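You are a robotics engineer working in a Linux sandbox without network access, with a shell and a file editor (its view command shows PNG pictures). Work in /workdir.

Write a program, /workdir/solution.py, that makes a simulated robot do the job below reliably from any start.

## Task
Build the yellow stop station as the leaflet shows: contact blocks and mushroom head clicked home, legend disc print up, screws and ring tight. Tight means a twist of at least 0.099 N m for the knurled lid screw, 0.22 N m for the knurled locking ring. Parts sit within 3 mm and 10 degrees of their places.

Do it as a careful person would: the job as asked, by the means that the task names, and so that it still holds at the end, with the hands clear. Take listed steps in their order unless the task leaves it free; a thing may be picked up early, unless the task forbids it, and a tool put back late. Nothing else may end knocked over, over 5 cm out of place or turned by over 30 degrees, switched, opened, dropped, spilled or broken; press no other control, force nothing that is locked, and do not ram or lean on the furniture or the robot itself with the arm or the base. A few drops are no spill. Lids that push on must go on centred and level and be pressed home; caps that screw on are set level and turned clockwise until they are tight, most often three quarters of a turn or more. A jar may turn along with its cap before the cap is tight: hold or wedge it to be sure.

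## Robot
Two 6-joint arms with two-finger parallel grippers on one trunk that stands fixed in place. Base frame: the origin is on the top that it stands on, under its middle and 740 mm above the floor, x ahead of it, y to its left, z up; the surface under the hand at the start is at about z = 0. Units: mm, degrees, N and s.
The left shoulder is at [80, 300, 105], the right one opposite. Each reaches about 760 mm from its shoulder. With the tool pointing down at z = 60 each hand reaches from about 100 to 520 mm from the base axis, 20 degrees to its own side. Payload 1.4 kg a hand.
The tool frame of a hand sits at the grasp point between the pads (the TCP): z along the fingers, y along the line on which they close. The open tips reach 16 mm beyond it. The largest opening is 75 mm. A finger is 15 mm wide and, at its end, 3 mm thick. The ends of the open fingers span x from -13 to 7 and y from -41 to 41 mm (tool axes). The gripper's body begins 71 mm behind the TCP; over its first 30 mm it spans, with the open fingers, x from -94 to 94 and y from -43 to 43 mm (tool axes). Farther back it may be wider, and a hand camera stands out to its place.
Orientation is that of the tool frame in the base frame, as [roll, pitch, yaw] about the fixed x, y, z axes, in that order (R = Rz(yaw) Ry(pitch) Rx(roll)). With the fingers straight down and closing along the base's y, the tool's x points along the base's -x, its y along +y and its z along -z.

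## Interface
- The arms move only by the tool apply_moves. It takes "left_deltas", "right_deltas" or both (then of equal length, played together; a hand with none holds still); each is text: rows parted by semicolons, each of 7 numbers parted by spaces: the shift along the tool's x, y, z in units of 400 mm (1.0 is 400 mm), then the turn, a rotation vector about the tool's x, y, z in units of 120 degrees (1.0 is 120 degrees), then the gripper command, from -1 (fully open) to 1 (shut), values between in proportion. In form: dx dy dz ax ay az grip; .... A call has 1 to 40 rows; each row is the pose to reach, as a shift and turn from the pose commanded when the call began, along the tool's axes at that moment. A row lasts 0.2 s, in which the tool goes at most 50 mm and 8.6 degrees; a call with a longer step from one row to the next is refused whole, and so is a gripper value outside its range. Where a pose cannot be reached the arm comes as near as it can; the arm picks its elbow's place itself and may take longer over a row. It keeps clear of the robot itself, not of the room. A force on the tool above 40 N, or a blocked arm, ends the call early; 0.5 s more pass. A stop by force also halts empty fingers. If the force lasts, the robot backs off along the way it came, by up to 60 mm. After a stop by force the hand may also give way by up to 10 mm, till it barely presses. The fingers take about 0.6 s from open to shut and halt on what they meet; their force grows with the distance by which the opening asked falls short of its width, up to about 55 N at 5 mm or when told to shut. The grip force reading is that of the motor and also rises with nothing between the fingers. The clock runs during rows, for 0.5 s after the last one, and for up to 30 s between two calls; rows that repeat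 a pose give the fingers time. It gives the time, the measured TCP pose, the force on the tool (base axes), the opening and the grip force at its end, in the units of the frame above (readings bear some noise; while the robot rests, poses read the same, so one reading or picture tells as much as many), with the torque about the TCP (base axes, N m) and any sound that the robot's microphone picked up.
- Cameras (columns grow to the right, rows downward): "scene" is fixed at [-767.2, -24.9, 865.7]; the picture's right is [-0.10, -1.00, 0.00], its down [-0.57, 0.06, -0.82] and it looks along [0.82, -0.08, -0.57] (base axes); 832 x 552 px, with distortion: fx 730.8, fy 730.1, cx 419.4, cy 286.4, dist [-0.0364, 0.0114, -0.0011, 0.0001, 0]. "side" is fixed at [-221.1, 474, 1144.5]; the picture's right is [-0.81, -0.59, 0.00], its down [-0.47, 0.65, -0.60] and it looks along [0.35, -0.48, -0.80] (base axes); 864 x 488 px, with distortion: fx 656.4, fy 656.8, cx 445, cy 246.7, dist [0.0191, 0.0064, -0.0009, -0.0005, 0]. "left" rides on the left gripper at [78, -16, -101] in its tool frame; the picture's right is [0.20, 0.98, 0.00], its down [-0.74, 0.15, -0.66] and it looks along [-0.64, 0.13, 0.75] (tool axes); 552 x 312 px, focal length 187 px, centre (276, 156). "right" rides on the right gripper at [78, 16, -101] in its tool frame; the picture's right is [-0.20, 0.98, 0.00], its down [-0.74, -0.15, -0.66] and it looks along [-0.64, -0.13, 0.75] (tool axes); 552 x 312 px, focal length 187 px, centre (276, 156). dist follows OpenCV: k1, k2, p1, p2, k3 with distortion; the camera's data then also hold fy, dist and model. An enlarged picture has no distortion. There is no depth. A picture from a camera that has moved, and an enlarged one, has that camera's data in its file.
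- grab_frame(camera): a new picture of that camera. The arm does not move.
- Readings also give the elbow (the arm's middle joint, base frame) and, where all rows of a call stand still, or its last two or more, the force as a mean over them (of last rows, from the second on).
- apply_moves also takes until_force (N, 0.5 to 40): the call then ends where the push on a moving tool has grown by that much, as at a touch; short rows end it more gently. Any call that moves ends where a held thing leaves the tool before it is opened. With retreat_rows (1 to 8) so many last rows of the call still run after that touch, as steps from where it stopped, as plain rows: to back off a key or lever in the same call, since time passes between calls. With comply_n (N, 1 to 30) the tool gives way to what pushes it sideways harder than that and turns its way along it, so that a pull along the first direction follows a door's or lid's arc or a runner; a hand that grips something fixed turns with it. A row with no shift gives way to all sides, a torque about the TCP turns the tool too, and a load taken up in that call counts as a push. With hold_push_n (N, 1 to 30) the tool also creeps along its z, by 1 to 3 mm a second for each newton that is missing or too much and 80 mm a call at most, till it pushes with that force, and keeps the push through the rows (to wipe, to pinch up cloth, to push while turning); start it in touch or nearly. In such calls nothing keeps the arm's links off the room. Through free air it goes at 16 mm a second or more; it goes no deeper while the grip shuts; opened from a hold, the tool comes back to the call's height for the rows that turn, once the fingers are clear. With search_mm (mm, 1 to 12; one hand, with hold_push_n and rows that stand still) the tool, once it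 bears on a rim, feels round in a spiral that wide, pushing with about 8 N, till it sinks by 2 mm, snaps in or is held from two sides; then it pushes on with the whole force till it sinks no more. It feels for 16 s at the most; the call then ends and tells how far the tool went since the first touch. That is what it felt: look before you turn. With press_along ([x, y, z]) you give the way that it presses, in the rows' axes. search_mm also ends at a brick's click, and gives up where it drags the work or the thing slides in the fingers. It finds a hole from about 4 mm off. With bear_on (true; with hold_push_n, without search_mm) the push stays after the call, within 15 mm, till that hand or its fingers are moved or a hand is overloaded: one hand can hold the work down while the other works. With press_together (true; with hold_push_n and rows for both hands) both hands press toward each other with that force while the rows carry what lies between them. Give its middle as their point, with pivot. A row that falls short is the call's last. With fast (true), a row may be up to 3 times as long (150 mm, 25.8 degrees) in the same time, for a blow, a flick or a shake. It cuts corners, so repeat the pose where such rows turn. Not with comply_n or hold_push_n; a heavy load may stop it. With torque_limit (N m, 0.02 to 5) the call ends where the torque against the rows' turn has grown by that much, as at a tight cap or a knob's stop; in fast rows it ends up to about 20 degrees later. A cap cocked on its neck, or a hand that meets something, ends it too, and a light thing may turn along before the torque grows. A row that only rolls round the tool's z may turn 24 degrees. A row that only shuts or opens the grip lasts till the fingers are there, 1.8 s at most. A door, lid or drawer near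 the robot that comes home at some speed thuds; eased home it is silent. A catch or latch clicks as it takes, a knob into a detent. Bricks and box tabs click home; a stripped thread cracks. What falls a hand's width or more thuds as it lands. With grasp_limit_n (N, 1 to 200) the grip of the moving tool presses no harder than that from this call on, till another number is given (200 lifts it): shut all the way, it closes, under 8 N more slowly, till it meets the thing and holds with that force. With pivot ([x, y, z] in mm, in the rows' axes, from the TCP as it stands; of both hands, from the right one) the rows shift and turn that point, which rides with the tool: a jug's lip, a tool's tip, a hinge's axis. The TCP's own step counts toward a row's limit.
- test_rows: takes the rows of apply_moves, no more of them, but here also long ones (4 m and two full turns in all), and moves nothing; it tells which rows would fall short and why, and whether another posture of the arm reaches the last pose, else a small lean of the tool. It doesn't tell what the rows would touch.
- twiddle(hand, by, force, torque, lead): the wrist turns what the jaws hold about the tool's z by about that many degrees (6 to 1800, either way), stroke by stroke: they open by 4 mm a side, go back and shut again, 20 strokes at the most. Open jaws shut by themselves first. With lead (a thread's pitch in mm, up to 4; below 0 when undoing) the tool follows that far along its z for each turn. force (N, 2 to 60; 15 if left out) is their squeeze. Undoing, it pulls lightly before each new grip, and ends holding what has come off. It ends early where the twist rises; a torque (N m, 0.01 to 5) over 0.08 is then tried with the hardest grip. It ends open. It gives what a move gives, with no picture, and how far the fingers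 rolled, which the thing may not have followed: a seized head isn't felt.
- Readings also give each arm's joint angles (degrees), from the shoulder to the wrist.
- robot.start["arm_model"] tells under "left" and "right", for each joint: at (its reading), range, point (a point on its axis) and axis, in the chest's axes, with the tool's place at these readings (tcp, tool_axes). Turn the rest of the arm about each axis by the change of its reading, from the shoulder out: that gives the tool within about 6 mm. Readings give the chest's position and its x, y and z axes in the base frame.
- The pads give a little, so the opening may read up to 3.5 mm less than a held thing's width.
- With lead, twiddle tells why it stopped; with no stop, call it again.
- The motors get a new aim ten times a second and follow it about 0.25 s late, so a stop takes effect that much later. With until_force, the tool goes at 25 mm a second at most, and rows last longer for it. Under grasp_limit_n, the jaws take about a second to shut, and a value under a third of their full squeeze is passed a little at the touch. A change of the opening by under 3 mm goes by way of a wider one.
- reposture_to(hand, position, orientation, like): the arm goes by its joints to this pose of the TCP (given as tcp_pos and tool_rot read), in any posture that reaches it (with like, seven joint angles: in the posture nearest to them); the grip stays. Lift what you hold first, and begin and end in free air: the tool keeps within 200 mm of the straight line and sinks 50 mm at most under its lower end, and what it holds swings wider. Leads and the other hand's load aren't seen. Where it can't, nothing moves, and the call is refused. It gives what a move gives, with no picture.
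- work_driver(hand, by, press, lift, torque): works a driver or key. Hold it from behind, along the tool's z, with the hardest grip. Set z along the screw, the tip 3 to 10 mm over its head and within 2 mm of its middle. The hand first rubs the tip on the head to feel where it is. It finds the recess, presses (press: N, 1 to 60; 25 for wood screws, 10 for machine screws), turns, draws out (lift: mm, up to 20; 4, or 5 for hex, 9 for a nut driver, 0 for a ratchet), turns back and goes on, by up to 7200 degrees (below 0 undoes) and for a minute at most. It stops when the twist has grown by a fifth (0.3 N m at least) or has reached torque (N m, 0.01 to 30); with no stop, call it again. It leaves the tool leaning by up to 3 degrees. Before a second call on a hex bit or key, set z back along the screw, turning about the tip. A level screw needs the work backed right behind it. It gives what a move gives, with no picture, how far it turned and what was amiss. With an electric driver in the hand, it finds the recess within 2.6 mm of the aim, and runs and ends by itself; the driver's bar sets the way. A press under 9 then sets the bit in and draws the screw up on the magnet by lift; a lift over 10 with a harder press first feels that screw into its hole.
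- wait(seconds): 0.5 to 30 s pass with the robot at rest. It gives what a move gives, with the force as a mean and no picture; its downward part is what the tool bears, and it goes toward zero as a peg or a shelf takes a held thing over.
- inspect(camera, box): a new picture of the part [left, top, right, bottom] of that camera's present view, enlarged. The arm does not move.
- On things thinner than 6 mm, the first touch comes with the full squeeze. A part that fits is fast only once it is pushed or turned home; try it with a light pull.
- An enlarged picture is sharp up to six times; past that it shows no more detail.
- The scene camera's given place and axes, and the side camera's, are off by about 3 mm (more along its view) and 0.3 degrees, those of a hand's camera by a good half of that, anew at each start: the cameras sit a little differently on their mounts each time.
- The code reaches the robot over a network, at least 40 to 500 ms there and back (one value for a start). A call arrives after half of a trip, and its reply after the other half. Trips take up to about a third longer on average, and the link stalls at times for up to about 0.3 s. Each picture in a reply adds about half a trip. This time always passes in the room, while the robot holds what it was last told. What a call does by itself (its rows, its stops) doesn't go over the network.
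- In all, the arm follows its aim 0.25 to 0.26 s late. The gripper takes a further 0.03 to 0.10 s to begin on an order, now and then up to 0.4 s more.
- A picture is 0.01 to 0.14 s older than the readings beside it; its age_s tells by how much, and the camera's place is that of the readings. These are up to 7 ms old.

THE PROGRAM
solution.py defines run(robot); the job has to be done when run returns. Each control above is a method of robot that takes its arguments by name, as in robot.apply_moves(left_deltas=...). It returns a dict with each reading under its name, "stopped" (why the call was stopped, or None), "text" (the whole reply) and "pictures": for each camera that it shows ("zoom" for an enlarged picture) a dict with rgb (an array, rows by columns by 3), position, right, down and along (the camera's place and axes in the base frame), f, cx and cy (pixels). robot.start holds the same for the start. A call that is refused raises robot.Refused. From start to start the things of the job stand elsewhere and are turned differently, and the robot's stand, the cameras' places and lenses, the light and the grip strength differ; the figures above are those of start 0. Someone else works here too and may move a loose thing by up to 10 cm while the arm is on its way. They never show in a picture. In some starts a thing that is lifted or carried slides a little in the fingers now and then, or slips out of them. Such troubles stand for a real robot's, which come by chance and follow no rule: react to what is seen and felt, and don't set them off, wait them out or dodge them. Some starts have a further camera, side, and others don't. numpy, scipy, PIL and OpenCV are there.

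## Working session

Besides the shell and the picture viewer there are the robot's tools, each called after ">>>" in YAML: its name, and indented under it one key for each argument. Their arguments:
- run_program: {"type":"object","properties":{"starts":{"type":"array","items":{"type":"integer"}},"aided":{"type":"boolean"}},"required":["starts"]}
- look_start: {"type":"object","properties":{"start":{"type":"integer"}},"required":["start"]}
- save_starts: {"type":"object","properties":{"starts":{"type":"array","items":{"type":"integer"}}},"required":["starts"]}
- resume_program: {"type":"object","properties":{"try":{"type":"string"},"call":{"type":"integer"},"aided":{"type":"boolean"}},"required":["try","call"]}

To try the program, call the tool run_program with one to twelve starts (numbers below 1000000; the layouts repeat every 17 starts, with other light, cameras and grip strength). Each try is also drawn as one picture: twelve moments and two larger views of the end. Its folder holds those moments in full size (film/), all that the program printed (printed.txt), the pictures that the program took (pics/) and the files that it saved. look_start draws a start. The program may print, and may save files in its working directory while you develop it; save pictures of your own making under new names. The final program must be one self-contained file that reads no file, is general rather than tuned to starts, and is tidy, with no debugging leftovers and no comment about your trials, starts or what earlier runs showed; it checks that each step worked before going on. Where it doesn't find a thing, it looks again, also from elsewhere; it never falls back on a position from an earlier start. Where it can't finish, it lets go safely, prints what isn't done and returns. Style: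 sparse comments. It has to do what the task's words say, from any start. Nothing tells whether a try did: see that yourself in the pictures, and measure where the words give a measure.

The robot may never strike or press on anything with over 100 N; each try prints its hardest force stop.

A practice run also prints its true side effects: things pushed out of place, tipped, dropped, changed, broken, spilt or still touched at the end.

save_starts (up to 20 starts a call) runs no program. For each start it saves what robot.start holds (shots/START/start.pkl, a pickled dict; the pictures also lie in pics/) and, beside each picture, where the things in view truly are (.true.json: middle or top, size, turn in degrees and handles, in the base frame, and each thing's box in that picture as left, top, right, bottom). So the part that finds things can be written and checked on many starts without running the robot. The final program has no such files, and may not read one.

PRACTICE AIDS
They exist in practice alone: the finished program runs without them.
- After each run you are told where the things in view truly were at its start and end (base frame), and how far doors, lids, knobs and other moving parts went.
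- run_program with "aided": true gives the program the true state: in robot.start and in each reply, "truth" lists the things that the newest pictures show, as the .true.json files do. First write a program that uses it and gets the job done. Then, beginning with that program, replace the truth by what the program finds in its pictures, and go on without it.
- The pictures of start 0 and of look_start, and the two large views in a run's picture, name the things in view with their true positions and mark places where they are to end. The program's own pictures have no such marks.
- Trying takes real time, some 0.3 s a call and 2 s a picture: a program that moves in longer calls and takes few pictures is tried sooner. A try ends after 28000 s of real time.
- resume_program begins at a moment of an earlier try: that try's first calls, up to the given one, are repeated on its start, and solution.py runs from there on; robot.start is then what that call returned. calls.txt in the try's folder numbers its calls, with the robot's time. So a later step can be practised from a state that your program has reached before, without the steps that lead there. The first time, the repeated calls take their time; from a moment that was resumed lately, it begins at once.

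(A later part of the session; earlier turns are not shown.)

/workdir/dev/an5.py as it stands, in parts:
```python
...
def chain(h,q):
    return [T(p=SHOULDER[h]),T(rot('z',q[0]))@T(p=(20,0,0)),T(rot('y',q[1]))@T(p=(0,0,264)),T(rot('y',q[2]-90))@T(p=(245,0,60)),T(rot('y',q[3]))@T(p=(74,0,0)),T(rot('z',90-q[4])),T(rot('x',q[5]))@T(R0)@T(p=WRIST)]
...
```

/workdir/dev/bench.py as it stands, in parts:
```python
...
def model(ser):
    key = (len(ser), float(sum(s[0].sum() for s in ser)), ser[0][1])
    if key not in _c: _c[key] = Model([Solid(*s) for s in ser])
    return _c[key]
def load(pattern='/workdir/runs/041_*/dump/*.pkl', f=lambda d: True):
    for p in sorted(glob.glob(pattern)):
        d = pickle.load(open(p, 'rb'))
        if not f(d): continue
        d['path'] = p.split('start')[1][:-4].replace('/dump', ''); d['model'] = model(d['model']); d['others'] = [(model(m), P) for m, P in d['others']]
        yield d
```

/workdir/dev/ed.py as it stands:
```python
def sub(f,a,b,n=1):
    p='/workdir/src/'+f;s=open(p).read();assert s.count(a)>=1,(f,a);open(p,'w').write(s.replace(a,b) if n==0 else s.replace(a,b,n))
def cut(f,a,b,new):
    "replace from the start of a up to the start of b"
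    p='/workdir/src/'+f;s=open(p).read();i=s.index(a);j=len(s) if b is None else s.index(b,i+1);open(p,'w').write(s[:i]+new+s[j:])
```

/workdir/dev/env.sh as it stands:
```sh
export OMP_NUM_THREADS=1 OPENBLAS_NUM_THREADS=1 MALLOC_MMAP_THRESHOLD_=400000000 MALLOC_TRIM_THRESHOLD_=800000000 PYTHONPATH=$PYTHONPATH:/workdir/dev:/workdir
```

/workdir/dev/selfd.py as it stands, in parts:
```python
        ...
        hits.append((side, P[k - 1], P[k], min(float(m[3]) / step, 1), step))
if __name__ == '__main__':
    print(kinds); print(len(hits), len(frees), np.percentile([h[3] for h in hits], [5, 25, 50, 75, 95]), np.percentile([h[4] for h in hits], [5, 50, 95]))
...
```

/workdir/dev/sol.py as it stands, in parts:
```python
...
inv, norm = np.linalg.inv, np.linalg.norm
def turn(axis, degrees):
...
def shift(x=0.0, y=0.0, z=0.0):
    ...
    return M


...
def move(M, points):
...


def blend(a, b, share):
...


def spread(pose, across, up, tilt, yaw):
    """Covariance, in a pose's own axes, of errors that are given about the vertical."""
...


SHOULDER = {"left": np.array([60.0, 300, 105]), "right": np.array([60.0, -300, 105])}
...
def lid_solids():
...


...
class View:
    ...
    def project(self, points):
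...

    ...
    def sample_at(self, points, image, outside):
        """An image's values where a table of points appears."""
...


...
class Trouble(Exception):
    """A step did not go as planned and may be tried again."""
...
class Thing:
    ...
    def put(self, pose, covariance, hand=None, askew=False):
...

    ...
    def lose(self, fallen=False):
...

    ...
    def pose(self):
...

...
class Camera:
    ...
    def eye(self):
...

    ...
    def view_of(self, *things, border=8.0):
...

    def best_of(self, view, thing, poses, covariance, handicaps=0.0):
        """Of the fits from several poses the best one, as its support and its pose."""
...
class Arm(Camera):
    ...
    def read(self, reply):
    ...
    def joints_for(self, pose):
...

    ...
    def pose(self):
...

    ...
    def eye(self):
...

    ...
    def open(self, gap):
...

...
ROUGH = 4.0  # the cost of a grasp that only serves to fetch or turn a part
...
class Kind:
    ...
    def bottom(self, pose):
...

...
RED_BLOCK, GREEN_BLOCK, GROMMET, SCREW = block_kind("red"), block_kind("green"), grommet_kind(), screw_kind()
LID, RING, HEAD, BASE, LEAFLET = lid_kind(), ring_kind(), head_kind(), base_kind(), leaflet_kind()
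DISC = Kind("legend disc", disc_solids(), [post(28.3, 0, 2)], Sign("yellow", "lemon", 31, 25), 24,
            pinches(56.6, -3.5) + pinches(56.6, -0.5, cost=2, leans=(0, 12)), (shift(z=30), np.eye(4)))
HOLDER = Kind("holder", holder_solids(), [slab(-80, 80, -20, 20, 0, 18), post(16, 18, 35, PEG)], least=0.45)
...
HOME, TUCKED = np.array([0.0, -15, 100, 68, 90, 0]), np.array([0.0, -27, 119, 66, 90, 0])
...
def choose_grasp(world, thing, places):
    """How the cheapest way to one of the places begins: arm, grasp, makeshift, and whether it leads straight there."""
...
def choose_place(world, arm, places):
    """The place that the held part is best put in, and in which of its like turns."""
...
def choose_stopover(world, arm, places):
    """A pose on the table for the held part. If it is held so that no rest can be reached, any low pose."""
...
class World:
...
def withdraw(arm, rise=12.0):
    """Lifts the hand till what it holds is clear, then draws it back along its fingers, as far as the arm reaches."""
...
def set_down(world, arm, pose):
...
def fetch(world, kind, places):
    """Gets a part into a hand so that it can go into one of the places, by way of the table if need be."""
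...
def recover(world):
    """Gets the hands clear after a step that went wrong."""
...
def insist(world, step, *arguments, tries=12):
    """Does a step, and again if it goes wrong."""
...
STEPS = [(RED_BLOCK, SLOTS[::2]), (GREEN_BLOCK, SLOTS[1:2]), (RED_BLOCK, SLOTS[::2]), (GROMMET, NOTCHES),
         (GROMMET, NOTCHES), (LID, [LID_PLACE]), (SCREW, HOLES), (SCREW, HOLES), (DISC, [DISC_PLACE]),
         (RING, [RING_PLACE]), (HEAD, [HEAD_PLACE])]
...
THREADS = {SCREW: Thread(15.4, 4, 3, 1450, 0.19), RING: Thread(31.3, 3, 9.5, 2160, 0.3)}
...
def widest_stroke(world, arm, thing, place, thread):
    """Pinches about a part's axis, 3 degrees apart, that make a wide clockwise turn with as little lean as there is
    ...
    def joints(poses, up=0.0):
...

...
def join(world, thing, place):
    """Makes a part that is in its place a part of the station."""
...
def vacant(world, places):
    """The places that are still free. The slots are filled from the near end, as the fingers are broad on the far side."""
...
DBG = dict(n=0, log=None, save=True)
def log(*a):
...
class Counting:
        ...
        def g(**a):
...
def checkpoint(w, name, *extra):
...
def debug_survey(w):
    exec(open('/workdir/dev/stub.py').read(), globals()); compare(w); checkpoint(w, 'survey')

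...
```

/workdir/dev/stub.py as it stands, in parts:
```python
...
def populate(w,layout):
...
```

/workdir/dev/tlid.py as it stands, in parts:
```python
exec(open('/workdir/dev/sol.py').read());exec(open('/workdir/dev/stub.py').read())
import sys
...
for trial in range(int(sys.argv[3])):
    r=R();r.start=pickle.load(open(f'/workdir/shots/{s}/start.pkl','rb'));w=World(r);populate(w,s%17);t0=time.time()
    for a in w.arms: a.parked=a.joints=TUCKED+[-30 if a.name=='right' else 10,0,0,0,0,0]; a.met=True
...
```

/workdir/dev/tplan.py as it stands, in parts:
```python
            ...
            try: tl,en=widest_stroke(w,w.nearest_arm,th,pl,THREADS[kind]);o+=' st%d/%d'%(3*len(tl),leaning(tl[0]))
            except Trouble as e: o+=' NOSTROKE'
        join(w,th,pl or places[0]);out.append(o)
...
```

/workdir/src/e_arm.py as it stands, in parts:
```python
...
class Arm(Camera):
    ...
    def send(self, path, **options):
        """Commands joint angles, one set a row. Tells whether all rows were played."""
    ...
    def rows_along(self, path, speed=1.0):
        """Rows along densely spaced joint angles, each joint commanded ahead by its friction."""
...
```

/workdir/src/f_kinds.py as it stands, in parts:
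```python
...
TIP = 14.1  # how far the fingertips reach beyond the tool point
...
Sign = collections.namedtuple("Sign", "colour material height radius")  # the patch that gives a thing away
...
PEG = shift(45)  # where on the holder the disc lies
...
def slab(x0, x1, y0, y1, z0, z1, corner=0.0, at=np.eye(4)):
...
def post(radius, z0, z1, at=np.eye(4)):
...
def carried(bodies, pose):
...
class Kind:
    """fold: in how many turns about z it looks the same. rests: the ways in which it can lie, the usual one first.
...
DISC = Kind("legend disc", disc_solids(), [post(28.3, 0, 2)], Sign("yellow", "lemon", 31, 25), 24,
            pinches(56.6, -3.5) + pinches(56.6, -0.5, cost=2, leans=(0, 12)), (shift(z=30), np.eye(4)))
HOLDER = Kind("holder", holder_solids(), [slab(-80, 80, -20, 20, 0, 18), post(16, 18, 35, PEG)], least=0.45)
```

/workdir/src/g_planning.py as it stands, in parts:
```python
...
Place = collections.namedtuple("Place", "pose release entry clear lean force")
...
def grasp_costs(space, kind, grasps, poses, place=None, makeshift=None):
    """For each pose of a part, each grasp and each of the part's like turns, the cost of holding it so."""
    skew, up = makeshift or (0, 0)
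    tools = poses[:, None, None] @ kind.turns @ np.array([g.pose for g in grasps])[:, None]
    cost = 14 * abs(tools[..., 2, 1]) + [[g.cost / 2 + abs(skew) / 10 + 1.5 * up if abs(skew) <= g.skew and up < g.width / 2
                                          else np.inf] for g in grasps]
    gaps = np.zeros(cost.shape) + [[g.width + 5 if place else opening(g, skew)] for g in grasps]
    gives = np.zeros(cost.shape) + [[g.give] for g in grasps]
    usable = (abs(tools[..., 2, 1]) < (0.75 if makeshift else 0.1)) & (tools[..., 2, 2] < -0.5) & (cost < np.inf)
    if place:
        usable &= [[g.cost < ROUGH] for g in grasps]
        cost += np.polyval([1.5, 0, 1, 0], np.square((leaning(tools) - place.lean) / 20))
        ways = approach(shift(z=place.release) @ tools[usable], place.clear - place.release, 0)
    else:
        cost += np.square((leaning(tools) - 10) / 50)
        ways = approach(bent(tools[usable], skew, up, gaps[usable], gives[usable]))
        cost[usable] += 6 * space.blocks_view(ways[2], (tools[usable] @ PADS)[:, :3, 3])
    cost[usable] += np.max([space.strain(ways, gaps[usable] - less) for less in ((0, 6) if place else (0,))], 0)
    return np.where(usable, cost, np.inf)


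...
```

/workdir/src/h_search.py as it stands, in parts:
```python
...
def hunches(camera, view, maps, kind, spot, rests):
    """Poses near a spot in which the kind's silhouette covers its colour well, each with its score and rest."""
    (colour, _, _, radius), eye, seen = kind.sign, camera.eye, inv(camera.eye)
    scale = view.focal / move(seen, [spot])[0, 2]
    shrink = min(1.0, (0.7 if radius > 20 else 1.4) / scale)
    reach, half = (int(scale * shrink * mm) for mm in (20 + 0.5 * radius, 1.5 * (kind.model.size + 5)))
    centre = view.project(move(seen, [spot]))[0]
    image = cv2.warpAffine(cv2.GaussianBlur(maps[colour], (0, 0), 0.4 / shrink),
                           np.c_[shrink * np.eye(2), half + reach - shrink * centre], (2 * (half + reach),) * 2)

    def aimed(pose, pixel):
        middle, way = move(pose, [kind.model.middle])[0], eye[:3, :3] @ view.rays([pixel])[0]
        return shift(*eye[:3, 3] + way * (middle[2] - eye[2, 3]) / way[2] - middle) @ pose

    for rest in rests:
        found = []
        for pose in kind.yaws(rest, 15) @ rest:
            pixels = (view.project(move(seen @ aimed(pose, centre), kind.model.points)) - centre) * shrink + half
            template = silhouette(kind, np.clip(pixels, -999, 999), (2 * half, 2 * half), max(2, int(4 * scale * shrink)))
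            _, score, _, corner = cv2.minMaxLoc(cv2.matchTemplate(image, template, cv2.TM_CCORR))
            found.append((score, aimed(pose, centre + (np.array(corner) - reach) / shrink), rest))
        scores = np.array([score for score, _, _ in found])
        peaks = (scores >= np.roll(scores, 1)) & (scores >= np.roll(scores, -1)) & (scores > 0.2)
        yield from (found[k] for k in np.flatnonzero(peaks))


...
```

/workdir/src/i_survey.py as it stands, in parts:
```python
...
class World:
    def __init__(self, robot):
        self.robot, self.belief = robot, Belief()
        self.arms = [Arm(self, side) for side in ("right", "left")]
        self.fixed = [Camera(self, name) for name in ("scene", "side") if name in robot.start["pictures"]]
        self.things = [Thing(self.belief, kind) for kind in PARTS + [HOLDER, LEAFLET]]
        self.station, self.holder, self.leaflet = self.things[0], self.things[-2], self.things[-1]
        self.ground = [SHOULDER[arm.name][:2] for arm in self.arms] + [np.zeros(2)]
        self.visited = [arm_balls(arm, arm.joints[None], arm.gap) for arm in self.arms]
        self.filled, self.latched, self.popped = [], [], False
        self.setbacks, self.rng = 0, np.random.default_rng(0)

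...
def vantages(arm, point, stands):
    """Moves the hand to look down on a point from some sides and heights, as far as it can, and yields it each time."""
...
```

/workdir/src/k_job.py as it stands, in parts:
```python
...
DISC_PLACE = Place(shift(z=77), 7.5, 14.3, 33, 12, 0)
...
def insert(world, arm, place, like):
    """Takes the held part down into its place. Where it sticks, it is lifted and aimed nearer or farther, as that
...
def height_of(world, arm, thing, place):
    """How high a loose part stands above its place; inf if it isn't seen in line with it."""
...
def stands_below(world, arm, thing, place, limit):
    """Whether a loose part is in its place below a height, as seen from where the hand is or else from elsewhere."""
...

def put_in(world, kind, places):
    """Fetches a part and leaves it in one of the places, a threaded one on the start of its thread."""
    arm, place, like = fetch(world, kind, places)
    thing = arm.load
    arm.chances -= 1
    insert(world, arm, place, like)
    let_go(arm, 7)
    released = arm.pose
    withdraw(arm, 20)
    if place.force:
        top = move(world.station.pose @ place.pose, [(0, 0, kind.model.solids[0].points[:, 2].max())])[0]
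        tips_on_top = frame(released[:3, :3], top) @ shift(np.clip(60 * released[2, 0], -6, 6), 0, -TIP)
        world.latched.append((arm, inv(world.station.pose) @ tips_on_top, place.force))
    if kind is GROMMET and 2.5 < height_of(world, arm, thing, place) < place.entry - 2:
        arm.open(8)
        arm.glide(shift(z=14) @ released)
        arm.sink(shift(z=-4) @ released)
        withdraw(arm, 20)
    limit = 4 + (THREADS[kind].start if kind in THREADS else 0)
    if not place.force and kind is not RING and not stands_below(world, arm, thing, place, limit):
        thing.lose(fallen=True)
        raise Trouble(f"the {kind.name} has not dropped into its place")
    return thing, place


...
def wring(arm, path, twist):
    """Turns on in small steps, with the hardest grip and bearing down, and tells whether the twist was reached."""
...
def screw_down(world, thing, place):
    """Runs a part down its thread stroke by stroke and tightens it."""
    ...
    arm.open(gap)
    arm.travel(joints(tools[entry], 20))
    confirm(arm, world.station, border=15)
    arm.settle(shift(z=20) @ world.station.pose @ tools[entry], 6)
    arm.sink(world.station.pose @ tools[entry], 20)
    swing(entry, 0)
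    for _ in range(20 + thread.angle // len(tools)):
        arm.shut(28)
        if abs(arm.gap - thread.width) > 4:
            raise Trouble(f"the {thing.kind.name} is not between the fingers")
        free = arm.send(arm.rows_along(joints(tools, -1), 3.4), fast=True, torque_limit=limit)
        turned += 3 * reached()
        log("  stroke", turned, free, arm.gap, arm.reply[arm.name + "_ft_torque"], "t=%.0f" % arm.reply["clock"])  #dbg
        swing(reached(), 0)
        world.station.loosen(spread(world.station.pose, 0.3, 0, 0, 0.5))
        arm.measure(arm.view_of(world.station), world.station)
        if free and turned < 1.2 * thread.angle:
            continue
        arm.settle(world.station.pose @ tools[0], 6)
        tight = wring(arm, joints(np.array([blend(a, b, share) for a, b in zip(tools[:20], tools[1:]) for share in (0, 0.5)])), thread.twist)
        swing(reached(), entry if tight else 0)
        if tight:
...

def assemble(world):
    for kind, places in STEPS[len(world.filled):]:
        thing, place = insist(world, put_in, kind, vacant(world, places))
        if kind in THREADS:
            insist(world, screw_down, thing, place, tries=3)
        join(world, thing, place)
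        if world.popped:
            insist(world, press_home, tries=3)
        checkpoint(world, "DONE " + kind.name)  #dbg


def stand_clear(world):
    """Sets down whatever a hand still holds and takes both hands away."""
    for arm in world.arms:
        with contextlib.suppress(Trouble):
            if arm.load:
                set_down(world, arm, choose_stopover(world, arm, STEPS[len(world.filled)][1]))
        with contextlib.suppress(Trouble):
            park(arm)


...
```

View /tmp/m.png

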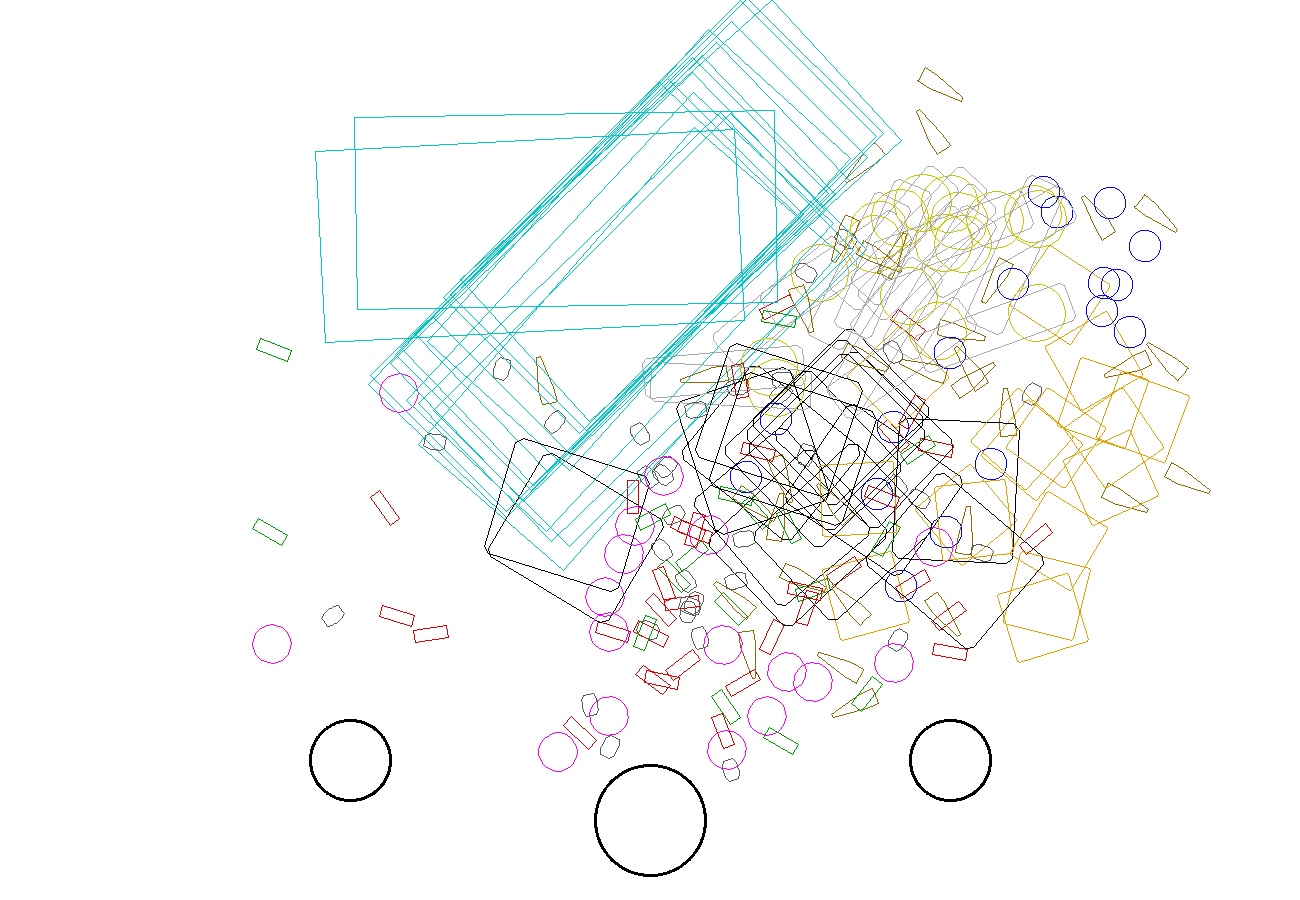

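```bash
cd /workdir && . dev/env.sh && cat > dev/tshuffle.py <<'E'
exec(open('/workdir/dev/sol.py').read());exec(open('/workdir/dev/stub.py').read())
import sys
class R: pass
def hull(k,P):
    pts=move(P,[(-210,-96,0),(210,-96,0),(210,96,0),(-210,96,0)] if k is LEAFLET else k.model.points)
    return cv2.convexHull(np.float32(pts[:,:2])).reshape(-1,2)
def gap(h,g): return min(min(-cv2.pointPolygonTest(a,tuple(map(float,p)),True) for p in np.r_[b,(b+np.roll(b,1,0))/2]) for a,b in((h,g),(g,h)))
def shuffled(seed):
    rng=np.random.default_rng(seed);s=seed%17
    r=R();r.start=pickle.load(open(f'/workdir/shots/{s}/start.pkl','rb'));w=World(r);populate(w,s)
    for a in w.arms: a.parked=a.joints=TUCKED+[-30 if a.name=='right' else 10,0,0,0,0,0]
    done=[t for t in w.things if t.kind in(LEAFLET,HOLDER,DISC)]
    for th in w.things:
        if th in done: continue
        for k in range(300):
            d=rng.normal(size=2);d*=(20 if th.kind is BASE else 100)*rng.random()**.5/norm(d)
            P=th.pose.copy();P[:3,:3]=turn('z',rng.uniform(0,360))[:3,:3]@P[:3,:3];P[:2,3]+=d
            x,y=P[:2,3];h=hull(th.kind,P);r=np.hypot(x-60,abs(y)-300);L=move(inv(w.leaflet.pose),[P[:3,3]])[0]
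            if r>(680 if th.kind is SCREW else 590) or norm(h,axis=1).min()<72 or x<48 or ((h[:,0]<115)&(abs(abs(h[:,1])-300)<125)).any() or np.hypot(h[:,0]-60,abs(h[:,1])-300).min()<90 or L[1]>(-96 if abs(L[0])<230 else 10) or abs(y)>560: continue
            if all(gap(h,hull(o.kind,o.pose))>17 for o in done): th.put(P,spread(P,1,.2,.1,1));break
        done.append(th)
    min(w.arms,key=lambda a:norm(w.station.middle-SHOULDER[a.name])).met=True
    return w
if __name__=='__main__':
  for seed in eval(sys.argv[1]):
    w=shuffled(seed);t0=time.time();out=[]
    for kind,places in STEPS:
        th=min([t for t in w.things if t.kind is kind],key=lambda t:norm(t.middle-w.station.middle));places=vacant(w,places);o=kind.name[:5]+'@%.0f,%.0f'%tuple(th.pose[:2,3]);pl=None;bad=False
        for k in range(6):
            try:
                L=[];log=lambda *a:L.append(a);q0=None;arm,g,sk,direct=choose_grasp(w,th,places);arm.met=True
                P=th.pose;arm.joints,q0=arm.joints_for(P@g.pose),arm.joints
                if np.isnan(arm.joints).any(): arm.joints=HOME
                el=arm.joints[2];th.put(inv(arm.pose)@P if arm.joints is not HOME else inv(g.pose),np.eye(6),arm);arm.load=th;arm.gap=g.width;arm.chances=3*direct
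                pl,M=choose_place(w,arm,places) if direct else (None,None)
                if not pl: M=choose_stopover(w,arm,places)
            except Trouble as e: o+=' FAIL '+str(e)[:12];break
            finally:
                if q0 is not None: arm.load=None;arm.joints=q0
            tot=float(L[0][4][6:]);bad|=tot>30
            o+=' %s%.0f/%s%s'%(arm.name[0],tot,L[0][6][5:],('e%.0f'%el if el<45 else '')+('*' if g.cost>=ROUGH else '')+(str(sk) if any(sk) else '')+('>%s'%L[1][2] if pl else ''))
            if pl: break
            th.put(shift(z=-kind.bottom(M))@M,np.eye(6))
        if kind in THREADS and pl:
            th.put(w.station.pose@pl.pose,np.eye(6));L=[];log=lambda *a:L.append(a)
            try: tl,en=widest_stroke(w,w.nearest_arm,th,pl,THREADS[kind])
            except Trouble as e: o+=' NOSTROKE';bad=True
        join(w,th,pl or places[0])
        if bad or not pl: out.append(o)
    print(seed,w.station.pose[:2,3].round(),' | '.join(out),'%.0fs'%(time.time()-t0),flush=True)
E
timeout 570 python3 dev/tshuffle.py 'range(100,151)' 2>&1 | cut -c1-250
```

```text
100 [ 368. -184.]  24s
101 [ 365. -160.]  26s
102 [ 308. -115.]  16s
103 [ 398. -191.]  29s
104 [ 337. -217.]  38s
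105 [ 380. -208.]  16s
106 [ 374. -119.]  25s
107 [ 372. -117.]  26s
108 [ 289. -148.]  30s
109 [ 339. -292.]  32s
110 [297.  82.]  7s
111 [300.  70.]  15s
112 [ 385. -119.]  15s
113 [ 410. -189.]  24s
114 [ 275. -190.]  15s
115 [ 368. -176.]  25s
116 [ 239. -304.]  15s
117 [ 378. -171.]  33s
118 [ 363. -136.]  12s
119 [ 295. -116.]  30s
120 [ 386. -177.]  32s
121 [ 323. -241.]  20s
122 [ 368. -217.]  30s
123 [ 358. -124.]  31s
```

```bash
cd /workdir && . dev/env.sh && cp dev/sol.py /tmp/sol_shuffle.py && (sed 's#/workdir/dev/sol.py#/tmp/sol_shuffle.py#' dev/tshuffle.py > /tmp/tshuffle.py; nohup nice -n 10 python3 /tmp/tshuffle.py 'range(124,200)' > /tmp/shuffle.log 2>&1 &) ; grep -n '.\{121,\}' src/[a-y]_*.py | grep -v '#dbg' | cut -c1-200; python3 -m pyflakes --version; python3 -m pycodestyle --version; cat dev/ed.py
```

```text
src/e_arm.py:180:        return min(move(pose, list(itertools.product((6, -6), (self.gap / 2, -self.gap / 2), [TIP]))), key=lambda p: p[2])
src/f_kinds.py:110:    bodies = walls + carried(walls, turn("z", 180)) + [slab(-37, 37, -36, 36, 31, 34), post(10.3, 34, 48.3), post(5, 48.3, 59.5)]
src/f_kinds.py:125:    return Kind("ring", ring_solids(), [post(15.7, 0, 10)], Sign("grey", "steel", 10, 15), 24, grasps, (np.eye(4), rim), 0.45)
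src/f_kinds.py:131:    return Kind("mushroom head", head_solids(), [post(11.2, 0, 10.2), post(19.1, 10.2, 21.5)], Sign("red", "red", 17, 17),
src/g_planning.py:90:        lifts = [[q + share * (HOME - q) * [0, 1, 1, 1, 1, 0] for share in (0, 0.15, 0.3, 0.6, 1)] for q in (start, goal)]
src/g_planning.py:147:    cost = 14 * abs(tools[..., 2, 1]) + [[g.cost / 2 + abs(skew) / 10 + 1.5 * up if abs(skew) <= g.skew and up < g.width / 2
src/h_search.py:143:            template = silhouette(kind, np.clip(pixels, -999, 999), (2 * half, 2 * half), max(2, int(4 * scale * shrink)))
src/i_survey.py:155:        poses, views = pose @ PEG @ turn("z", np.arange(-18, 19, 4)) @ inv(PEG), [c.view_of(holder, border=30) for c in cameras]
src/k_job.py:115:    views = itertools.chain([arm], vantages(arm, (world.station.pose @ place.pose)[:3, 3], ((0, 70), (50, 70), (-50, 70))))
src/k_job.py:200:            arm.send(arm.rows_along(joints(tools[np.linspace(start, end, abs(end - start) + 1, dtype=int)], 1), 3.4), fast=True)
src/k_job.py:229:        tight = wring(arm, joints(np.array([blend(a, b, share) for a, b in zip(tools[:20], tools[1:]) for share in (0, 0.5)])), thread.twist)
src/k_job.py:259:    """The places that are still free. The slots are filled from the near end, as the fingers are broad on the far side."""
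def sub(f,a,b,n=1):
    p='/workdir/src/'+f;s=open(p).read();assert s.count(a)>=1,(f,a);open(p,'w').write(s.replace(a,b) if n==0 else s.replace(a,b,n))
def cut(f,a,b,new):
    "replace from the start of a up to the start of b"
    p='/workdir/src/'+f;s=open(p).read();i=s.index(a);j=len(s) if b is None else s.index(b,i+1);open(p,'w').write(s[:i]+new+s[j:])
python3.13: No module named pyflakes
python3.13: No module named pycodestyle
```

```bash
cd /workdir && . dev/env.sh && python3 - <<'E'
import sys; sys.path.insert(0,'dev')
from ed import *
sub('e_arm.py','''        return min(move(pose, list(itertools.product((6, -6), (self.gap / 2, -self.gap / 2), [TIP]))), key=lambda p: p[2])
''','''        corners = move(pose, list(itertools.product((6, -6), (self.gap / 2, -self.gap / 2), [TIP])))
        return corners[corners[:, 2].argmin()]
''')
sub('f_kinds.py','''    bodies = walls + carried(walls, turn("z", 180)) + [slab(-37, 37, -36, 36, 31, 34), post(10.3, 34, 48.3), post(5, 48.3, 59.5)]
    return Kind("lid", lid_solids(), bodies, Sign("yellow", "yellow", 25, 36), 2, grasps, (np.eye(4), *sides, *propped))
''','''    top = [slab(-37, 37, -36, 36, 31, 34), post(10.3, 34, 48.3), post(5, 48.3, 59.5)]
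    return Kind("lid", lid_solids(), walls + carried(walls, turn("z", 180)) + top, Sign("yellow", "yellow", 25, 36), 2,
                grasps, (np.eye(4), *sides, *propped))
''')
sub('f_kinds.py','''Sign("grey", "steel", 10, 15), 24, grasps, (np.eye(4), rim), 0.45)''','''Sign("grey", "steel", 10, 15), 24,
                grasps, (np.eye(4), rim), least=0.45)''')
sub('f_kinds.py','''post(19.1, 10.2, 21.5)], Sign("red", "red", 17, 17),
                24, grasps,''','''post(19.1, 10.2, 21.5)],
                Sign("red", "red", 17, 17), 24, grasps,''')
sub('g_planning.py','''        lifts = [[q + share * (HOME - q) * [0, 1, 1, 1, 1, 0] for share in (0, 0.15, 0.3, 0.6, 1)] for q in (start, goal)]
''','''        lifts = [q + np.outer((0, 0.15, 0.3, 0.6, 1), (HOME - q) * [0, 1, 1, 1, 1, 0]) for q in (start, goal)]
''')
sub('g_planning.py','''    cost = 14 * abs(tools[..., 2, 1]) + [[g.cost / 2 + abs(skew) / 10 + 1.5 * up if abs(skew) <= g.skew and up < g.width / 2
                                          else np.inf] for g in grasps]
''','''    cost = 14 * abs(tools[..., 2, 1]) + abs(skew) / 10 + 1.5 * up
    cost += [[g.cost / 2 if abs(skew) <= g.skew and up < g.width / 2 else np.inf] for g in grasps]
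''')
sub('h_search.py','''    centre = view.project(move(seen, [spot]))[0]
''','''    centre, band = view.project(move(seen, [spot]))[0], max(2, int(4 * scale * shrink))
''')
sub('h_search.py','''(2 * half, 2 * half), max(2, int(4 * scale * shrink)))''','''(2 * half, 2 * half), band)''')
sub('i_survey.py','''        poses, views = pose @ PEG @ turn("z", np.arange(-18, 19, 4)) @ inv(PEG), [c.view_of(holder, border=30) for c in cameras]
        support, pose = max((camera.best_of(view, holder, poses, spread(pose, 3, 2, 0.5, 2))
                             for camera, view in zip(cameras, views)), key=lambda fit: fit[0])
''','''        poses, doubt = pose @ PEG @ turn("z", np.arange(-18, 19, 4)) @ inv(PEG), spread(pose, 3, 2, 0.5, 2)
        fits = [camera.best_of(camera.view_of(holder, border=30), holder, poses, doubt) for camera in cameras]
        support, pose = max(fits, key=lambda fit: fit[0])
''')
sub('k_job.py','''    views = itertools.chain([arm], vantages(arm, (world.station.pose @ place.pose)[:3, 3], ((0, 70), (50, 70), (-50, 70))))
    return any(height_of(world, arm, thing, place) < limit for _ in views)
''','''    elsewhere = vantages(arm, (world.station.pose @ place.pose)[:3, 3], ((0, 70), (50, 70), (-50, 70)))
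    return any(height_of(world, arm, thing, place) < limit for _ in itertools.chain([arm], elsewhere))
''')
sub('k_job.py','''            arm.send(arm.rows_along(joints(tools[np.linspace(start, end, abs(end - start) + 1, dtype=int)], 1), 3.4), fast=True)
''','''            way = tools[np.linspace(start, end, abs(end - start) + 1, dtype=int)]
            arm.send(arm.rows_along(joints(way, 1), 3.4), fast=True)
''')
sub('k_job.py','''        tight = wring(arm, joints(np.array([blend(a, b, share) for a, b in zip(tools[:20], tools[1:]) for share in (0, 0.5)])), thread.twist)
''','''        steps = np.array([blend(a, b, share) for a, b in zip(tools[:20], tools[1:]) for share in (0, 0.5)])
        tight = wring(arm, joints(steps), thread.twist)
''')
sub('k_job.py','''The places that are still free. The slots are filled from the near end, as the fingers are broad on the far side.''','''The free places. The slots are filled from the near end, as the fingers are broad on the far side.''')
sub('k_job.py','''        if abs(arm.gap - thread.width) > 4:
            raise''','''        if abs(arm.gap - thread.width) > 4:
            arm.open(gap)
            withdraw(arm, 20)
            if not stands_below(world, arm, thing, place, 4 + thread.start):
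                thing.lose(fallen=True)
            raise''')
cut('k_job.py','def assemble(world):','def stand_clear','''def mount(world, kind, places):
    """One step of the leaflet. A part that is in its place from an earlier attempt is left there."""
    if world.begun is None or world.begun[0].lost:
        world.begun = put_in(world, kind, places)
    if kind in THREADS:
        screw_down(world, *world.begun)
    join(world, *world.begun)
    world.begun = None


def assemble(world):
    for kind, places in STEPS[len(world.filled):]:
        insist(world, mount, kind, vacant(world, places))
        if world.popped:
            insist(world, press_home, tries=3)
        checkpoint(world, "DONE " + kind.name)  #dbg


''')
sub('i_survey.py','''        self.filled, self.latched, self.popped = [], [], False
''','''        self.filled, self.begun, self.latched, self.popped = [], None, [], False
''')
E
cat /tmp/shuffle.log; grep -h 'legend disc' runs/055_start40{00,03,04,08,10}/log.txt | grep -B1 height | grep fit | cut -c1-50
```

```text
124 [ 360. -120.]  14s
  fit188 right legend disc ok s=0.84 z=1.6 len=128
  fit195 right legend disc ok s=0.92 z=1.4 len=147
  fit218 right legend disc ok s=0.93 z=1.2 len=149
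  fit183 right legend disc ok s=0.87 z=1.5 len=128
  fit182 right legend disc ok s=0.93 z=1.3 len=139
```

```bash
cd /workdir && . dev/env.sh && python3 - <<'E'
import sys; sys.path.insert(0,'dev')
from ed import *
sub('k_job.py','''def put_in(world, kind, places):
    """Fetches a part and leaves it in one of the places, a threaded one on the start of its thread."""
    arm, place, like = fetch(world, kind, places)
    thing = arm.load
''','''def shows_print(arm):
    """Whether there are fine dark strokes on the upper face of the held disc."""
    disc, view = arm.load, arm.view_of(arm.load)
    face = np.stack(np.meshgrid(*[np.arange(-30, 30, 0.25)] * 2, [2.0]), -1)[:, :, 0]
    light = view.sample_at(move(inv(arm.eye) @ disc.pose, face), view.features, 0)[..., 0]
    strokes = cv2.morphologyEx(light, cv2.MORPH_BLACKHAT, np.ones((9, 9)))[abs(norm(face, axis=2) - 20) < 4]
    log("  print", [(t, round(float((strokes > t).mean()), 3)) for t in (0.1, 0.15, 0.2, 0.3)]); DBG['n'] += 1; Image.fromarray(np.uint8(np.clip(np.exp(light), 0, 255))).save('print%d.png' % DBG['n'])  #dbg
    return (strokes > 0.2).mean() > 0.015


def turn_over(world, disc):
    """Stands the disc on its rim, a little past upright, so that it topples onto its other face."""
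    rims = [shift(*spot, 28.5) @ turn("z", azimuth) @ turn("y", 100)
            for spot in free_spots(world, disc) for azimuth in range(0, 360, 30)]
    arm, place, like = fetch(world, DISC, [Place(inv(world.station.pose) @ rim, 0, 0, 12, 65, 0) for rim in rims])
    set_down(world, arm, world.station.pose @ place.pose @ like)


def put_in(world, kind, places):
    """Fetches a part and leaves it in one of the places, a threaded one on the start of its thread."""
    arm, place, like = fetch(world, kind, places)
    thing = arm.load
    if kind is DISC: shows_print(arm)  #dbg
    if kind is DISC and thing.fallen and not shows_print(arm):
        turn_over(world, thing)
        raise Trouble("the legend disc lay print down")
''')
sub('f_kinds.py','cost=2, leans=(0, 12))','cost=2, leans=(-35, 0, 12))')
sub('g_planning.py','(tools[..., 2, 2] < -0.5)','(tools[..., 2, 2] < -0.38)')
E
cat > dev/x32.py <<'E'
def assemble(world):
    disc = next(t for t in world.things if t.kind is DISC)
    for k in range(4):
        arm, _, _ = insist(world, fetch, DISC, [DISC_PLACE], tries=5)
        print('print', k, shows_print(arm))
        if k == 3: break
        try: turn_over(world, disc)
        except Trouble as e: print(e); log('TROUBLE', e); recover(world)
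E
python3 build.py dev/x32.py; cat /tmp/shuffle.log
```

```text
2324 lines
124 [ 360. -120.]  14s
125 [ 274. -157.]  29s
126 [ 339. -289.]  32s
```

>>> run_program:
  starts: [4012,4020]

```text
start 4012: the program ran to its end; ended at 779 s after 481 calls; force stops 0; side effects: none; picture: runs/056_start4012/film.png
truly, at the start (base frame, mm): stop station base middle [303.0, -132.0, 24.0], turned -140.0 degrees; cable grommet middle [180.0, -248.0, 10.0], turned 58.0 degrees; cable grommet middle [343.0, 2.0, 10.0], turned 125.0 degrees; stop station lid middle [305.0, -316.0, 30.0], turned -141.0 degrees; legend disc middle [547.0, -170.0, 31.0], turned -50.0 degrees; contact block middle [188.0, 37.0, 22.0], turned -18.0 degrees; contact block middle [244.0, -24.0, 22.0], turned -46.0 degrees; contact block middle [137.0, -93.0, 22.0], turned 30.0 degrees; knurled lid screw middle [114.0, -204.0, 8.0], turned 25.0 degrees; knurled lid screw middle [487.0, -312.0, 8.0], turned 166.0 degrees; knurled locking ring middle [393.0, -243.0, 5.0], turned 101.0 degrees; mushroom head middle [104.0, 41.0, 11.0], turned -49.0 degrees; screw holder middle [519.0, -135.0, 18.0], turned -50.0 degrees; stop station leaflet middle [525.0, 63.0, 133.0], turned -45.0 degrees
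truly, at the end (base frame, mm): stop station base middle [303.0, -132.0, 24.0], turned -140.0 degrees; cable grommet middle [180.0, -248.0, 10.0], turned 58.0 degrees; cable grommet middle [343.0, 2.0, 10.0], turned 125.0 degrees; stop station lid middle [305.0, -316.0, 30.0], turned -141.0 degrees; legend disc middle [153.0, 114.0, 1.0], turned -98.0 degrees; contact block middle [188.0, 37.0, 22.0], turned -18.0 degrees; contact block middle [244.0, -24.0, 22.0], turned -46.0 degrees; contact block middle [137.0, -93.0, 22.0], turned 30.0 degrees; knurled lid screw middle [114.0, -204.0, 8.0], turned 25.0 degrees; knurled lid screw middle [487.0, -312.0, 8.0], turned 166.0 degrees; knurled locking ring middle [393.0, -243.0, 5.0], turned 101.0 degrees; mushroom head middle [104.0, 41.0, 11.0], turned -49.0 degrees; stop station leaflet middle [525.0, 63.0, 133.0], turned -45.0 degrees; screw holder middle [520.0, -135.0, 18.0], turned -49.0 degrees
print 0 True
the legend disc slipped out of the fingers
print 1 True
the legend disc can't be grasped as it has to be
print 2 True
the legend disc can't be grasped as it has to be
print 3 True

start 4020: the program ran to its end; ended at 819 s after 448 calls; force stops 0; side effects: none; picture: runs/056_start4020/film.png
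truly, at the start (base frame, mm): stop station base middle [282.0, 74.0, 24.0], turned -121.0 degrees; cable grommet middle [378.0, 215.0, 10.0], turned 171.0 degrees; cable grommet middle [398.0, 95.0, 10.0], turned 49.0 degrees; stop station lid middle [443.0, -248.0, 30.0], turned -46.0 degrees; legend disc middle [432.0, -126.0, 31.0], turned -93.0 degrees; contact block middle [186.0, 219.0, 22.0], turned -171.0 degrees; contact block middle [470.0, 376.0, 22.0], turned -21.0 degrees; contact block middle [312.0, 265.0, 22.0], turned -54.0 degrees; knurled lid screw middle [165.0, -100.0, 8.0], turned 100.0 degrees; knurled lid screw middle [340.0, -133.0, 8.0], turned 110.0 degrees; knurled locking ring middle [326.0, -227.0, 5.0], turned -39.0 degrees; mushroom head middle [427.0, 251.0, 11.0], turned -13.0 degrees; screw holder middle [434.0, -81.0, 18.0], turned -93.0 degrees; stop station leaflet middle [584.0, 120.0, 133.0], turned -87.0 degrees
truly, at the end (base frame, mm): stop station base middle [282.0, 74.0, 24.0], turned -121.0 degrees; cable grommet middle [378.0, 215.0, 10.0], turned 171.0 degrees; cable grommet middle [398.0, 95.0, 10.0], turned 49.0 degrees; stop station lid middle [443.0, -248.0, 30.0], turned -46.0 degrees; legend disc middle [363.0, 331.0, 1.0], turned 8.0 degrees; contact block middle [186.0, 219.0, 22.0], turned -171.0 degrees; contact block middle [470.0, 376.0, 22.0], turned -21.0 degrees; contact block middle [312.0, 265.0, 22.0], turned -54.0 degrees; knurled lid screw middle [165.0, -100.0, 8.0], turned 100.0 degrees; knurled lid screw middle [340.0, -133.0, 8.0], turned 110.0 degrees; knurled locking ring middle [326.0, -227.0, 5.0], turned -39.0 degrees; mushroom head middle [427.0, 251.0, 11.0], turned -13.0 degrees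; screw holder middle [434.0, -81.0, 18.0], turned -93.0 degrees; stop station leaflet middle [584.0, 120.0, 133.0], turned -87.0 degrees
print 0 True
the legend disc was not grasped
print 1 True
the legend disc can't be grasped as it has to be
print 2 True
the legend disc can't be grasped as it has to be
print 3 True
```

```bash
cd /workdir && grep -h 'plan\|target\|print\|TROUBLE\|CRASH\|END\|shut\|STOP\|SOUND' runs/056_start*/log.txt | cut -c1-150
```

```text
  plan legend disc [ 553.78 -166.34   29.98] right total 4.0 direct lean 22 w 56.6 0 None tilt 0.00 up [-0.  0.  1.] 
  shut 54.7 56.6 54.6
  target 0 3.8
  print [(0.1, 0.089), (0.15, 0.071), (0.2, 0.056), (0.3, 0.037)]
  target 0 inf
  target table [146.05 -17.59   7.06] up [-0.17 -0.07  0.98] 90.1 rest 90.0
  plan legend disc [147.92 -15.91   0.03] right total 102.2 via table lean 12 w 56.6 2 None tilt 0.00 up [-0.  0.  1.] 
  shut 55.3 56.6 55.3
  STOP right 138.0 stopped in row 3 (right hand): the held thing left the tool; the commanded pose is now the measured one [] [0.8, 1.3, 0.7]
TROUBLE the legend disc slipped out of the fingers
  plan legend disc [137.01 -11.48   0.01] right total 5.9 direct lean 12 w 56.6 2 None tilt 0.00 up [-0. -0.  1.] 
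  shut 54.8 56.6 54.9
  target 0 3.4
  print [(0.1, 0.09), (0.15, 0.076), (0.2, 0.063), (0.3, 0.046)]
  target 0 inf
  target table [  72.55 -115.39    2.25] up [ 0. -0.  1.] 90.1 rest 90.0
  plan legend disc [  72.59 -115.85   -0.01] right total 102.6 via table lean 12 w 56.6 2 None tilt -0.00 up [-0. -0.  1.] 
  shut 54.8 56.6 54.8
  target table [  72.52 -115.52    2.22] up [ 0.01 -0.    1.  ] 90.2 rest 90.0
  plan legend disc [  72.34 -116.09    0.  ] right total 102.5 via table lean 12 w 56.6 2 None tilt -0.00 up [-0. -0.  1.] 
  shut 54.7 56.6 55.4
  target table [  72.33 -115.65    2.34] up [ 0. -0.  1.] 90.2 rest 90.0
  plan legend disc [  73.36 -115.56    0.01] right total 102.5 via table lean 12 w 56.6 2 None tilt -0.00 up [-0. -0.  1.] 
  shut 54.8 56.6 54.8
  target table [  72.12 -115.88    2.11] up [ 0. -0.  1.] 90.2 rest 90.0
  plan legend disc [  71.51 -116.14   -0.  ] right total 102.5 via table lean 12 w 56.6 2 None tilt -0.00 up [-0. -0.  1.] 
  shut 54.5 56.6 54.4
  target table [  71.55 -116.52    2.15] up [ 0. -0.  1.] 90.2 rest 90.0
  plan legend disc [  71.91 -116.83   -0.01] right total 102.6 via table lean 12 w 56.6 2 None tilt -0.00 up [-0. -0.  1.] 
  shut 54.7 56.6 54.4
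  target table [  71.09 -116.07    2.12] up [ 0. -0.  1.] 90.2 rest 90.0
  plan legend disc [  70.68 -116.64    0.  ] right total 102.5 via table lean 12 w 56.6 2 None tilt -0.00 up [-0. -0.  1.] 
  shut 54.7 56.6 55.0
  target table [  72.19 -115.82    2.14] up [ 0. -0.  1.] 90.2 rest 90.0
  plan legend disc [  71.89 -116.68    0.  ] right total 102.5 via table lean 12 w 56.6 2 None tilt -0.00 up [-0. -0.  1.] 
  shut 54.5 56.6 55.4
  target table [155.51 111.4    2.17] up [ 0. -0.  1.] 90.2 rest 90.0
TROUBLE the legend disc can't be grasped as it has to be
  plan legend disc [155.64 116.05   0.03] right total 4.1 direct lean 12 w 56.6 0 None tilt -0.00 up [-0. -0.  1.] 
  shut 54.4 56.6 54.8
  target 0 3.4
  print [(0.1, 0.089), (0.15, 0.076), (0.2, 0.063), (0.3, 0.046)]
  target 0 inf
  target table [154.74 113.15   2.21] up [-0.01 -0.    1.  ] 90.1 rest 90.0
  plan legend disc [154.4  112.92   0.03] right total 99.8 via table lean 12 w 56.6 0 None tilt 0.00 up [-0. -0.  1.] 
  shut 54.7 56.6 54.8
  target table [155.24 112.65   2.11] up [-0. -0.  1.] 90.1 rest 90.0
  plan legend disc [153.7  112.84   0.03] right total 99.9 via table lean 22 w 56.6 0 None tilt 0.00 up [-0. -0.  1.] 
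  shut 54.6 56.6 55.0
  target table [108.26 -31.57   7.12] up [-0.09 -0.16  0.98] 90.1 rest 90.0
  plan legend disc [109.05 -29.98   0.02] right total 102.1 via table lean 12 w 56.6 2 None tilt 0.00 up [-0. -0.  1.] 
  shut 54.6 56.6 55.1
  target table [  71.52 -116.63    2.11] up [0. 0. 1.] 90.1 rest 90.0
  plan legend disc [  70.67 -117.74   -0.01] right total 102.5 via table lean 12 w 56.6 2 None tilt 0.00 up [-0. -0.  1.] 
  shut 55.0 56.6 55.0
  target table [  72.45 -115.75    2.55] up [-0.    0.01  1.  ] 90.2 rest 90.0
  plan legend disc [  72.19 -116.4     0.  ] right total 102.4 via table lean 12 w 56.6 2 None tilt 0.00 up [-0. -0.  1.] 
  shut 54.6 56.6 55.5
  target table [156.4  111.67   2.79] up [-0. -0.  1.] 90.2 rest 90.0
  plan legend disc [158.02 115.09   0.07] right total 101.8 via table lean 12 w 56.6 2 None tilt 0.00 up [-0. -0.  1.] 
  shut 55.0 56.6 54.7
  target table [  71.62 -116.41    2.13] up [-0.  0.  1.] 90.1 rest 90.0
  plan legend disc [  72.24 -116.19    0.01] right total 102.3 via table lean 12 w 56.6 2 None tilt 0.00 up [ 0. -0.  1.] 
  shut 54.8 56.6 55.4
  target table [156.95 112.89   3.92] up [-0.02 -0.01  1.  ] 90.2 rest 90.0
TROUBLE the legend disc can't be grasped as it has to be
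  plan legend disc [158.11 114.85   0.06] right total 5.9 direct lean 12 w 56.6 2 None tilt 0.00 up [ 0. -0.  1.] 
  shut 54.3 56.6 55.0
  target 0 3.4
  print [(0.1, 0.089), (0.15, 0.077), (0.2, 0.065), (0.3, 0.045)]
  target table [156. 112.   0.] up [0. 0. 1.] 11.3 rest 11.0
END 0 t=779 cpu 135 rss 221
  plan legend disc [ 434.3  -127.71   30.  ] left total 6.2 direct lean 32 w 56.6 0 None tilt 0.00 up [-0.  0.  1.] 
  shut 55.6 56.6 53.9
  target 0 5.6
  print [(0.1, 0.089), (0.15, 0.075), (0.2, 0.062), (0.3, 0.043)]
  target 0 inf
  target table [371.74 328.06  11.53] up [-0.24  0.24  0.94] 90.0 rest 90.0
  plan legend disc [375.4 326.7  -0. ] left total 104.4 via table lean -35 w 56.6 2 None tilt 0.00 up [-0.  0.  1.] 
  shut 0.2 56.6 37.1
TROUBLE the legend disc was not grasped
  plan legend disc [362.36 315.87  -0.02] left total 6.5 direct lean 12 w 56.6 2 None tilt 0.00 up [0. 0. 1.] 
  shut 54.5 56.6 53.6
  target 0 3.7
  print [(0.1, 0.094), (0.15, 0.083), (0.2, 0.074), (0.3, 0.058)]
  target 0 inf
  target table [359.93 328.03   3.41] up [-0.03 -0.01  1.  ] 90.4 rest 90.0
  plan legend disc [360.13 327.87  -0.03] left total 103.8 via table lean 12 w 56.6 2 None tilt 0.00 up [-0.  0.  1.] 
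  shut 54.5 56.6 54.3
  target table [359.11 328.12   2.23] up [-0.01  0.01  1.  ] 90.3 rest 90.0
  plan legend disc [359.44 329.59  -0.03] left total 103.5 via table lean 12 w 56.6 2 None tilt 0.00 up [-0.  0.  1.] 
  shut 54.8 56.6 54.1
  target table [359.46 328.11   2.35] up [-0.01  0.01  1.  ] 90.2 rest 90.0
  plan legend disc [358.67 329.12  -0.02] left total 103.2 via table lean 12 w 56.6 2 None tilt 0.00 up [-0.  0.  1.] 
  shut 54.7 56.6 54.2
  target table [360.54 328.15   2.16] up [-0.  0.  1.] 90.2 rest 90.0
  plan legend disc [359.42 327.53  -0.01] left total 103.0 via table lean 12 w 56.6 2 None tilt 0.00 up [-0.  0.  1.] 
  shut 54.3 56.6 54.5
  target table [132.56   3.63   2.  ] up [-0.  0.  1.] 90.1 rest 90.0
  plan legend disc [131.85   3.46   5.62] left total 101.5 via table lean 13 w 56.6 0 None tilt -0.01 up [-0.01 -0.01  1.  ] askew
  shut 54.7 56.6 54.4
  target table [358.05 328.16   2.26] up [0.   0.01 1.  ] 90.0 rest 90.0
  plan legend disc [357.93 328.81  -0.02] left total 102.5 via table lean 12 w 56.6 2 None tilt 0.00 up [0. 0. 1.] 
  shut 54.8 56.6 53.7
  target table [358.46 328.06   2.2 ] up [-0.    0.01  1.  ] 90.2 rest 90.0
  plan legend disc [358.52 329.05  -0.01] left total 102.8 via table lean 12 w 56.6 2 None tilt 0.00 up [0. 0. 1.] 
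  shut 54.6 56.6 54.0
  target table [359.7  328.01   2.14] up [0. 0. 1.] 90.2 rest 90.0
TROUBLE the legend disc can't be grasped as it has to be
  plan legend disc [360.26 329.19  -0.01] left total 6.2 direct lean 12 w 56.6 2 None tilt 0.00 up [0. 0. 1.] 
  shut 54.8 56.6 53.8
  target 0 3.4
  print [(0.1, 0.095), (0.15, 0.085), (0.2, 0.077), (0.3, 0.063)]
  target 0 inf
  target table [360.44 328.03   2.06] up [-0.  0.  1.] 90.2 rest 90.0
  plan legend disc [360.51 328.    -0.01] left total 102.8 via table lean 12 w 56.6 2 None tilt 0.00 up [0. 0. 1.] 
  shut 54.7 56.6 53.7
  target table [359.49 328.07   2.15] up [-0.    0.01  1.  ] 90.2 rest 90.0
  plan legend disc [359.24 328.88  -0.01] left total 102.8 via table lean 12 w 56.6 2 None tilt 0.00 up [0. 0. 1.] 
  shut 54.4 56.6 54.2
  target table [360.23 328.03   2.2 ] up [0.   0.01 1.  ] 90.2 rest 90.0
  plan legend disc [361.42 329.08  -0.  ] left total 102.7 via table lean 12 w 56.6 2 None tilt 0.00 up [0. 0. 1.] 
  shut 54.9 56.6 54.0
  target table [359.02 328.07   2.24] up [0.   0.01 1.  ] 90.2 rest 90.0
  plan legend disc [358.18 328.66  -0.  ] left total 102.7 via table lean 12 w 56.6 2 None tilt 0.00 up [0. 0. 1.] 
  shut 54.7 56.6 54.0
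  target table [358.78 328.09   2.28] up [0.   0.01 1.  ] 90.1 rest 90.0
  plan legend disc [359.13 327.98  -0.  ] left total 102.6 via table lean 12 w 56.6 2 None tilt 0.00 up [0. 0. 1.] 
  shut 54.9 56.6 53.8
  target table [359.89 328.07   2.1 ] up [-0.  0.  1.] 90.1 rest 90.0
  plan legend disc [359.5  329.16   0.  ] left total 102.6 via table lean 12 w 56.6 2 None tilt 0.00 up [0. 0. 1.] 
  shut 54.5 56.6 53.6
  target table [360.22 328.08   2.09] up [-0.  0.  1.] 90.2 rest 90.0
  plan legend disc [360.28 328.23  -0.  ] left total 102.7 via table lean 12 w 56.6 2 None tilt 0.00 up [0. 0. 1.] 
  shut 54.8 56.6 53.3
  target table [359.57 328.06   2.11] up [0. 0. 1.] 90.1 rest 90.0
TROUBLE the legend disc can't be grasped as it has to be
  plan legend disc [360.18 329.25   0.  ] left total 6.1 direct lean 12 w 56.6 2 None tilt 0.00 up [0. 0. 1.] 
  shut 54.6 56.6 53.5
  target 0 3.4
  print [(0.1, 0.094), (0.15, 0.085), (0.2, 0.077), (0.3, 0.064)]
  target table [360. 328.   0.] up [0. 0. 1.] 12.3 rest 11.6
END 0 t=819 cpu 127 rss 223
```

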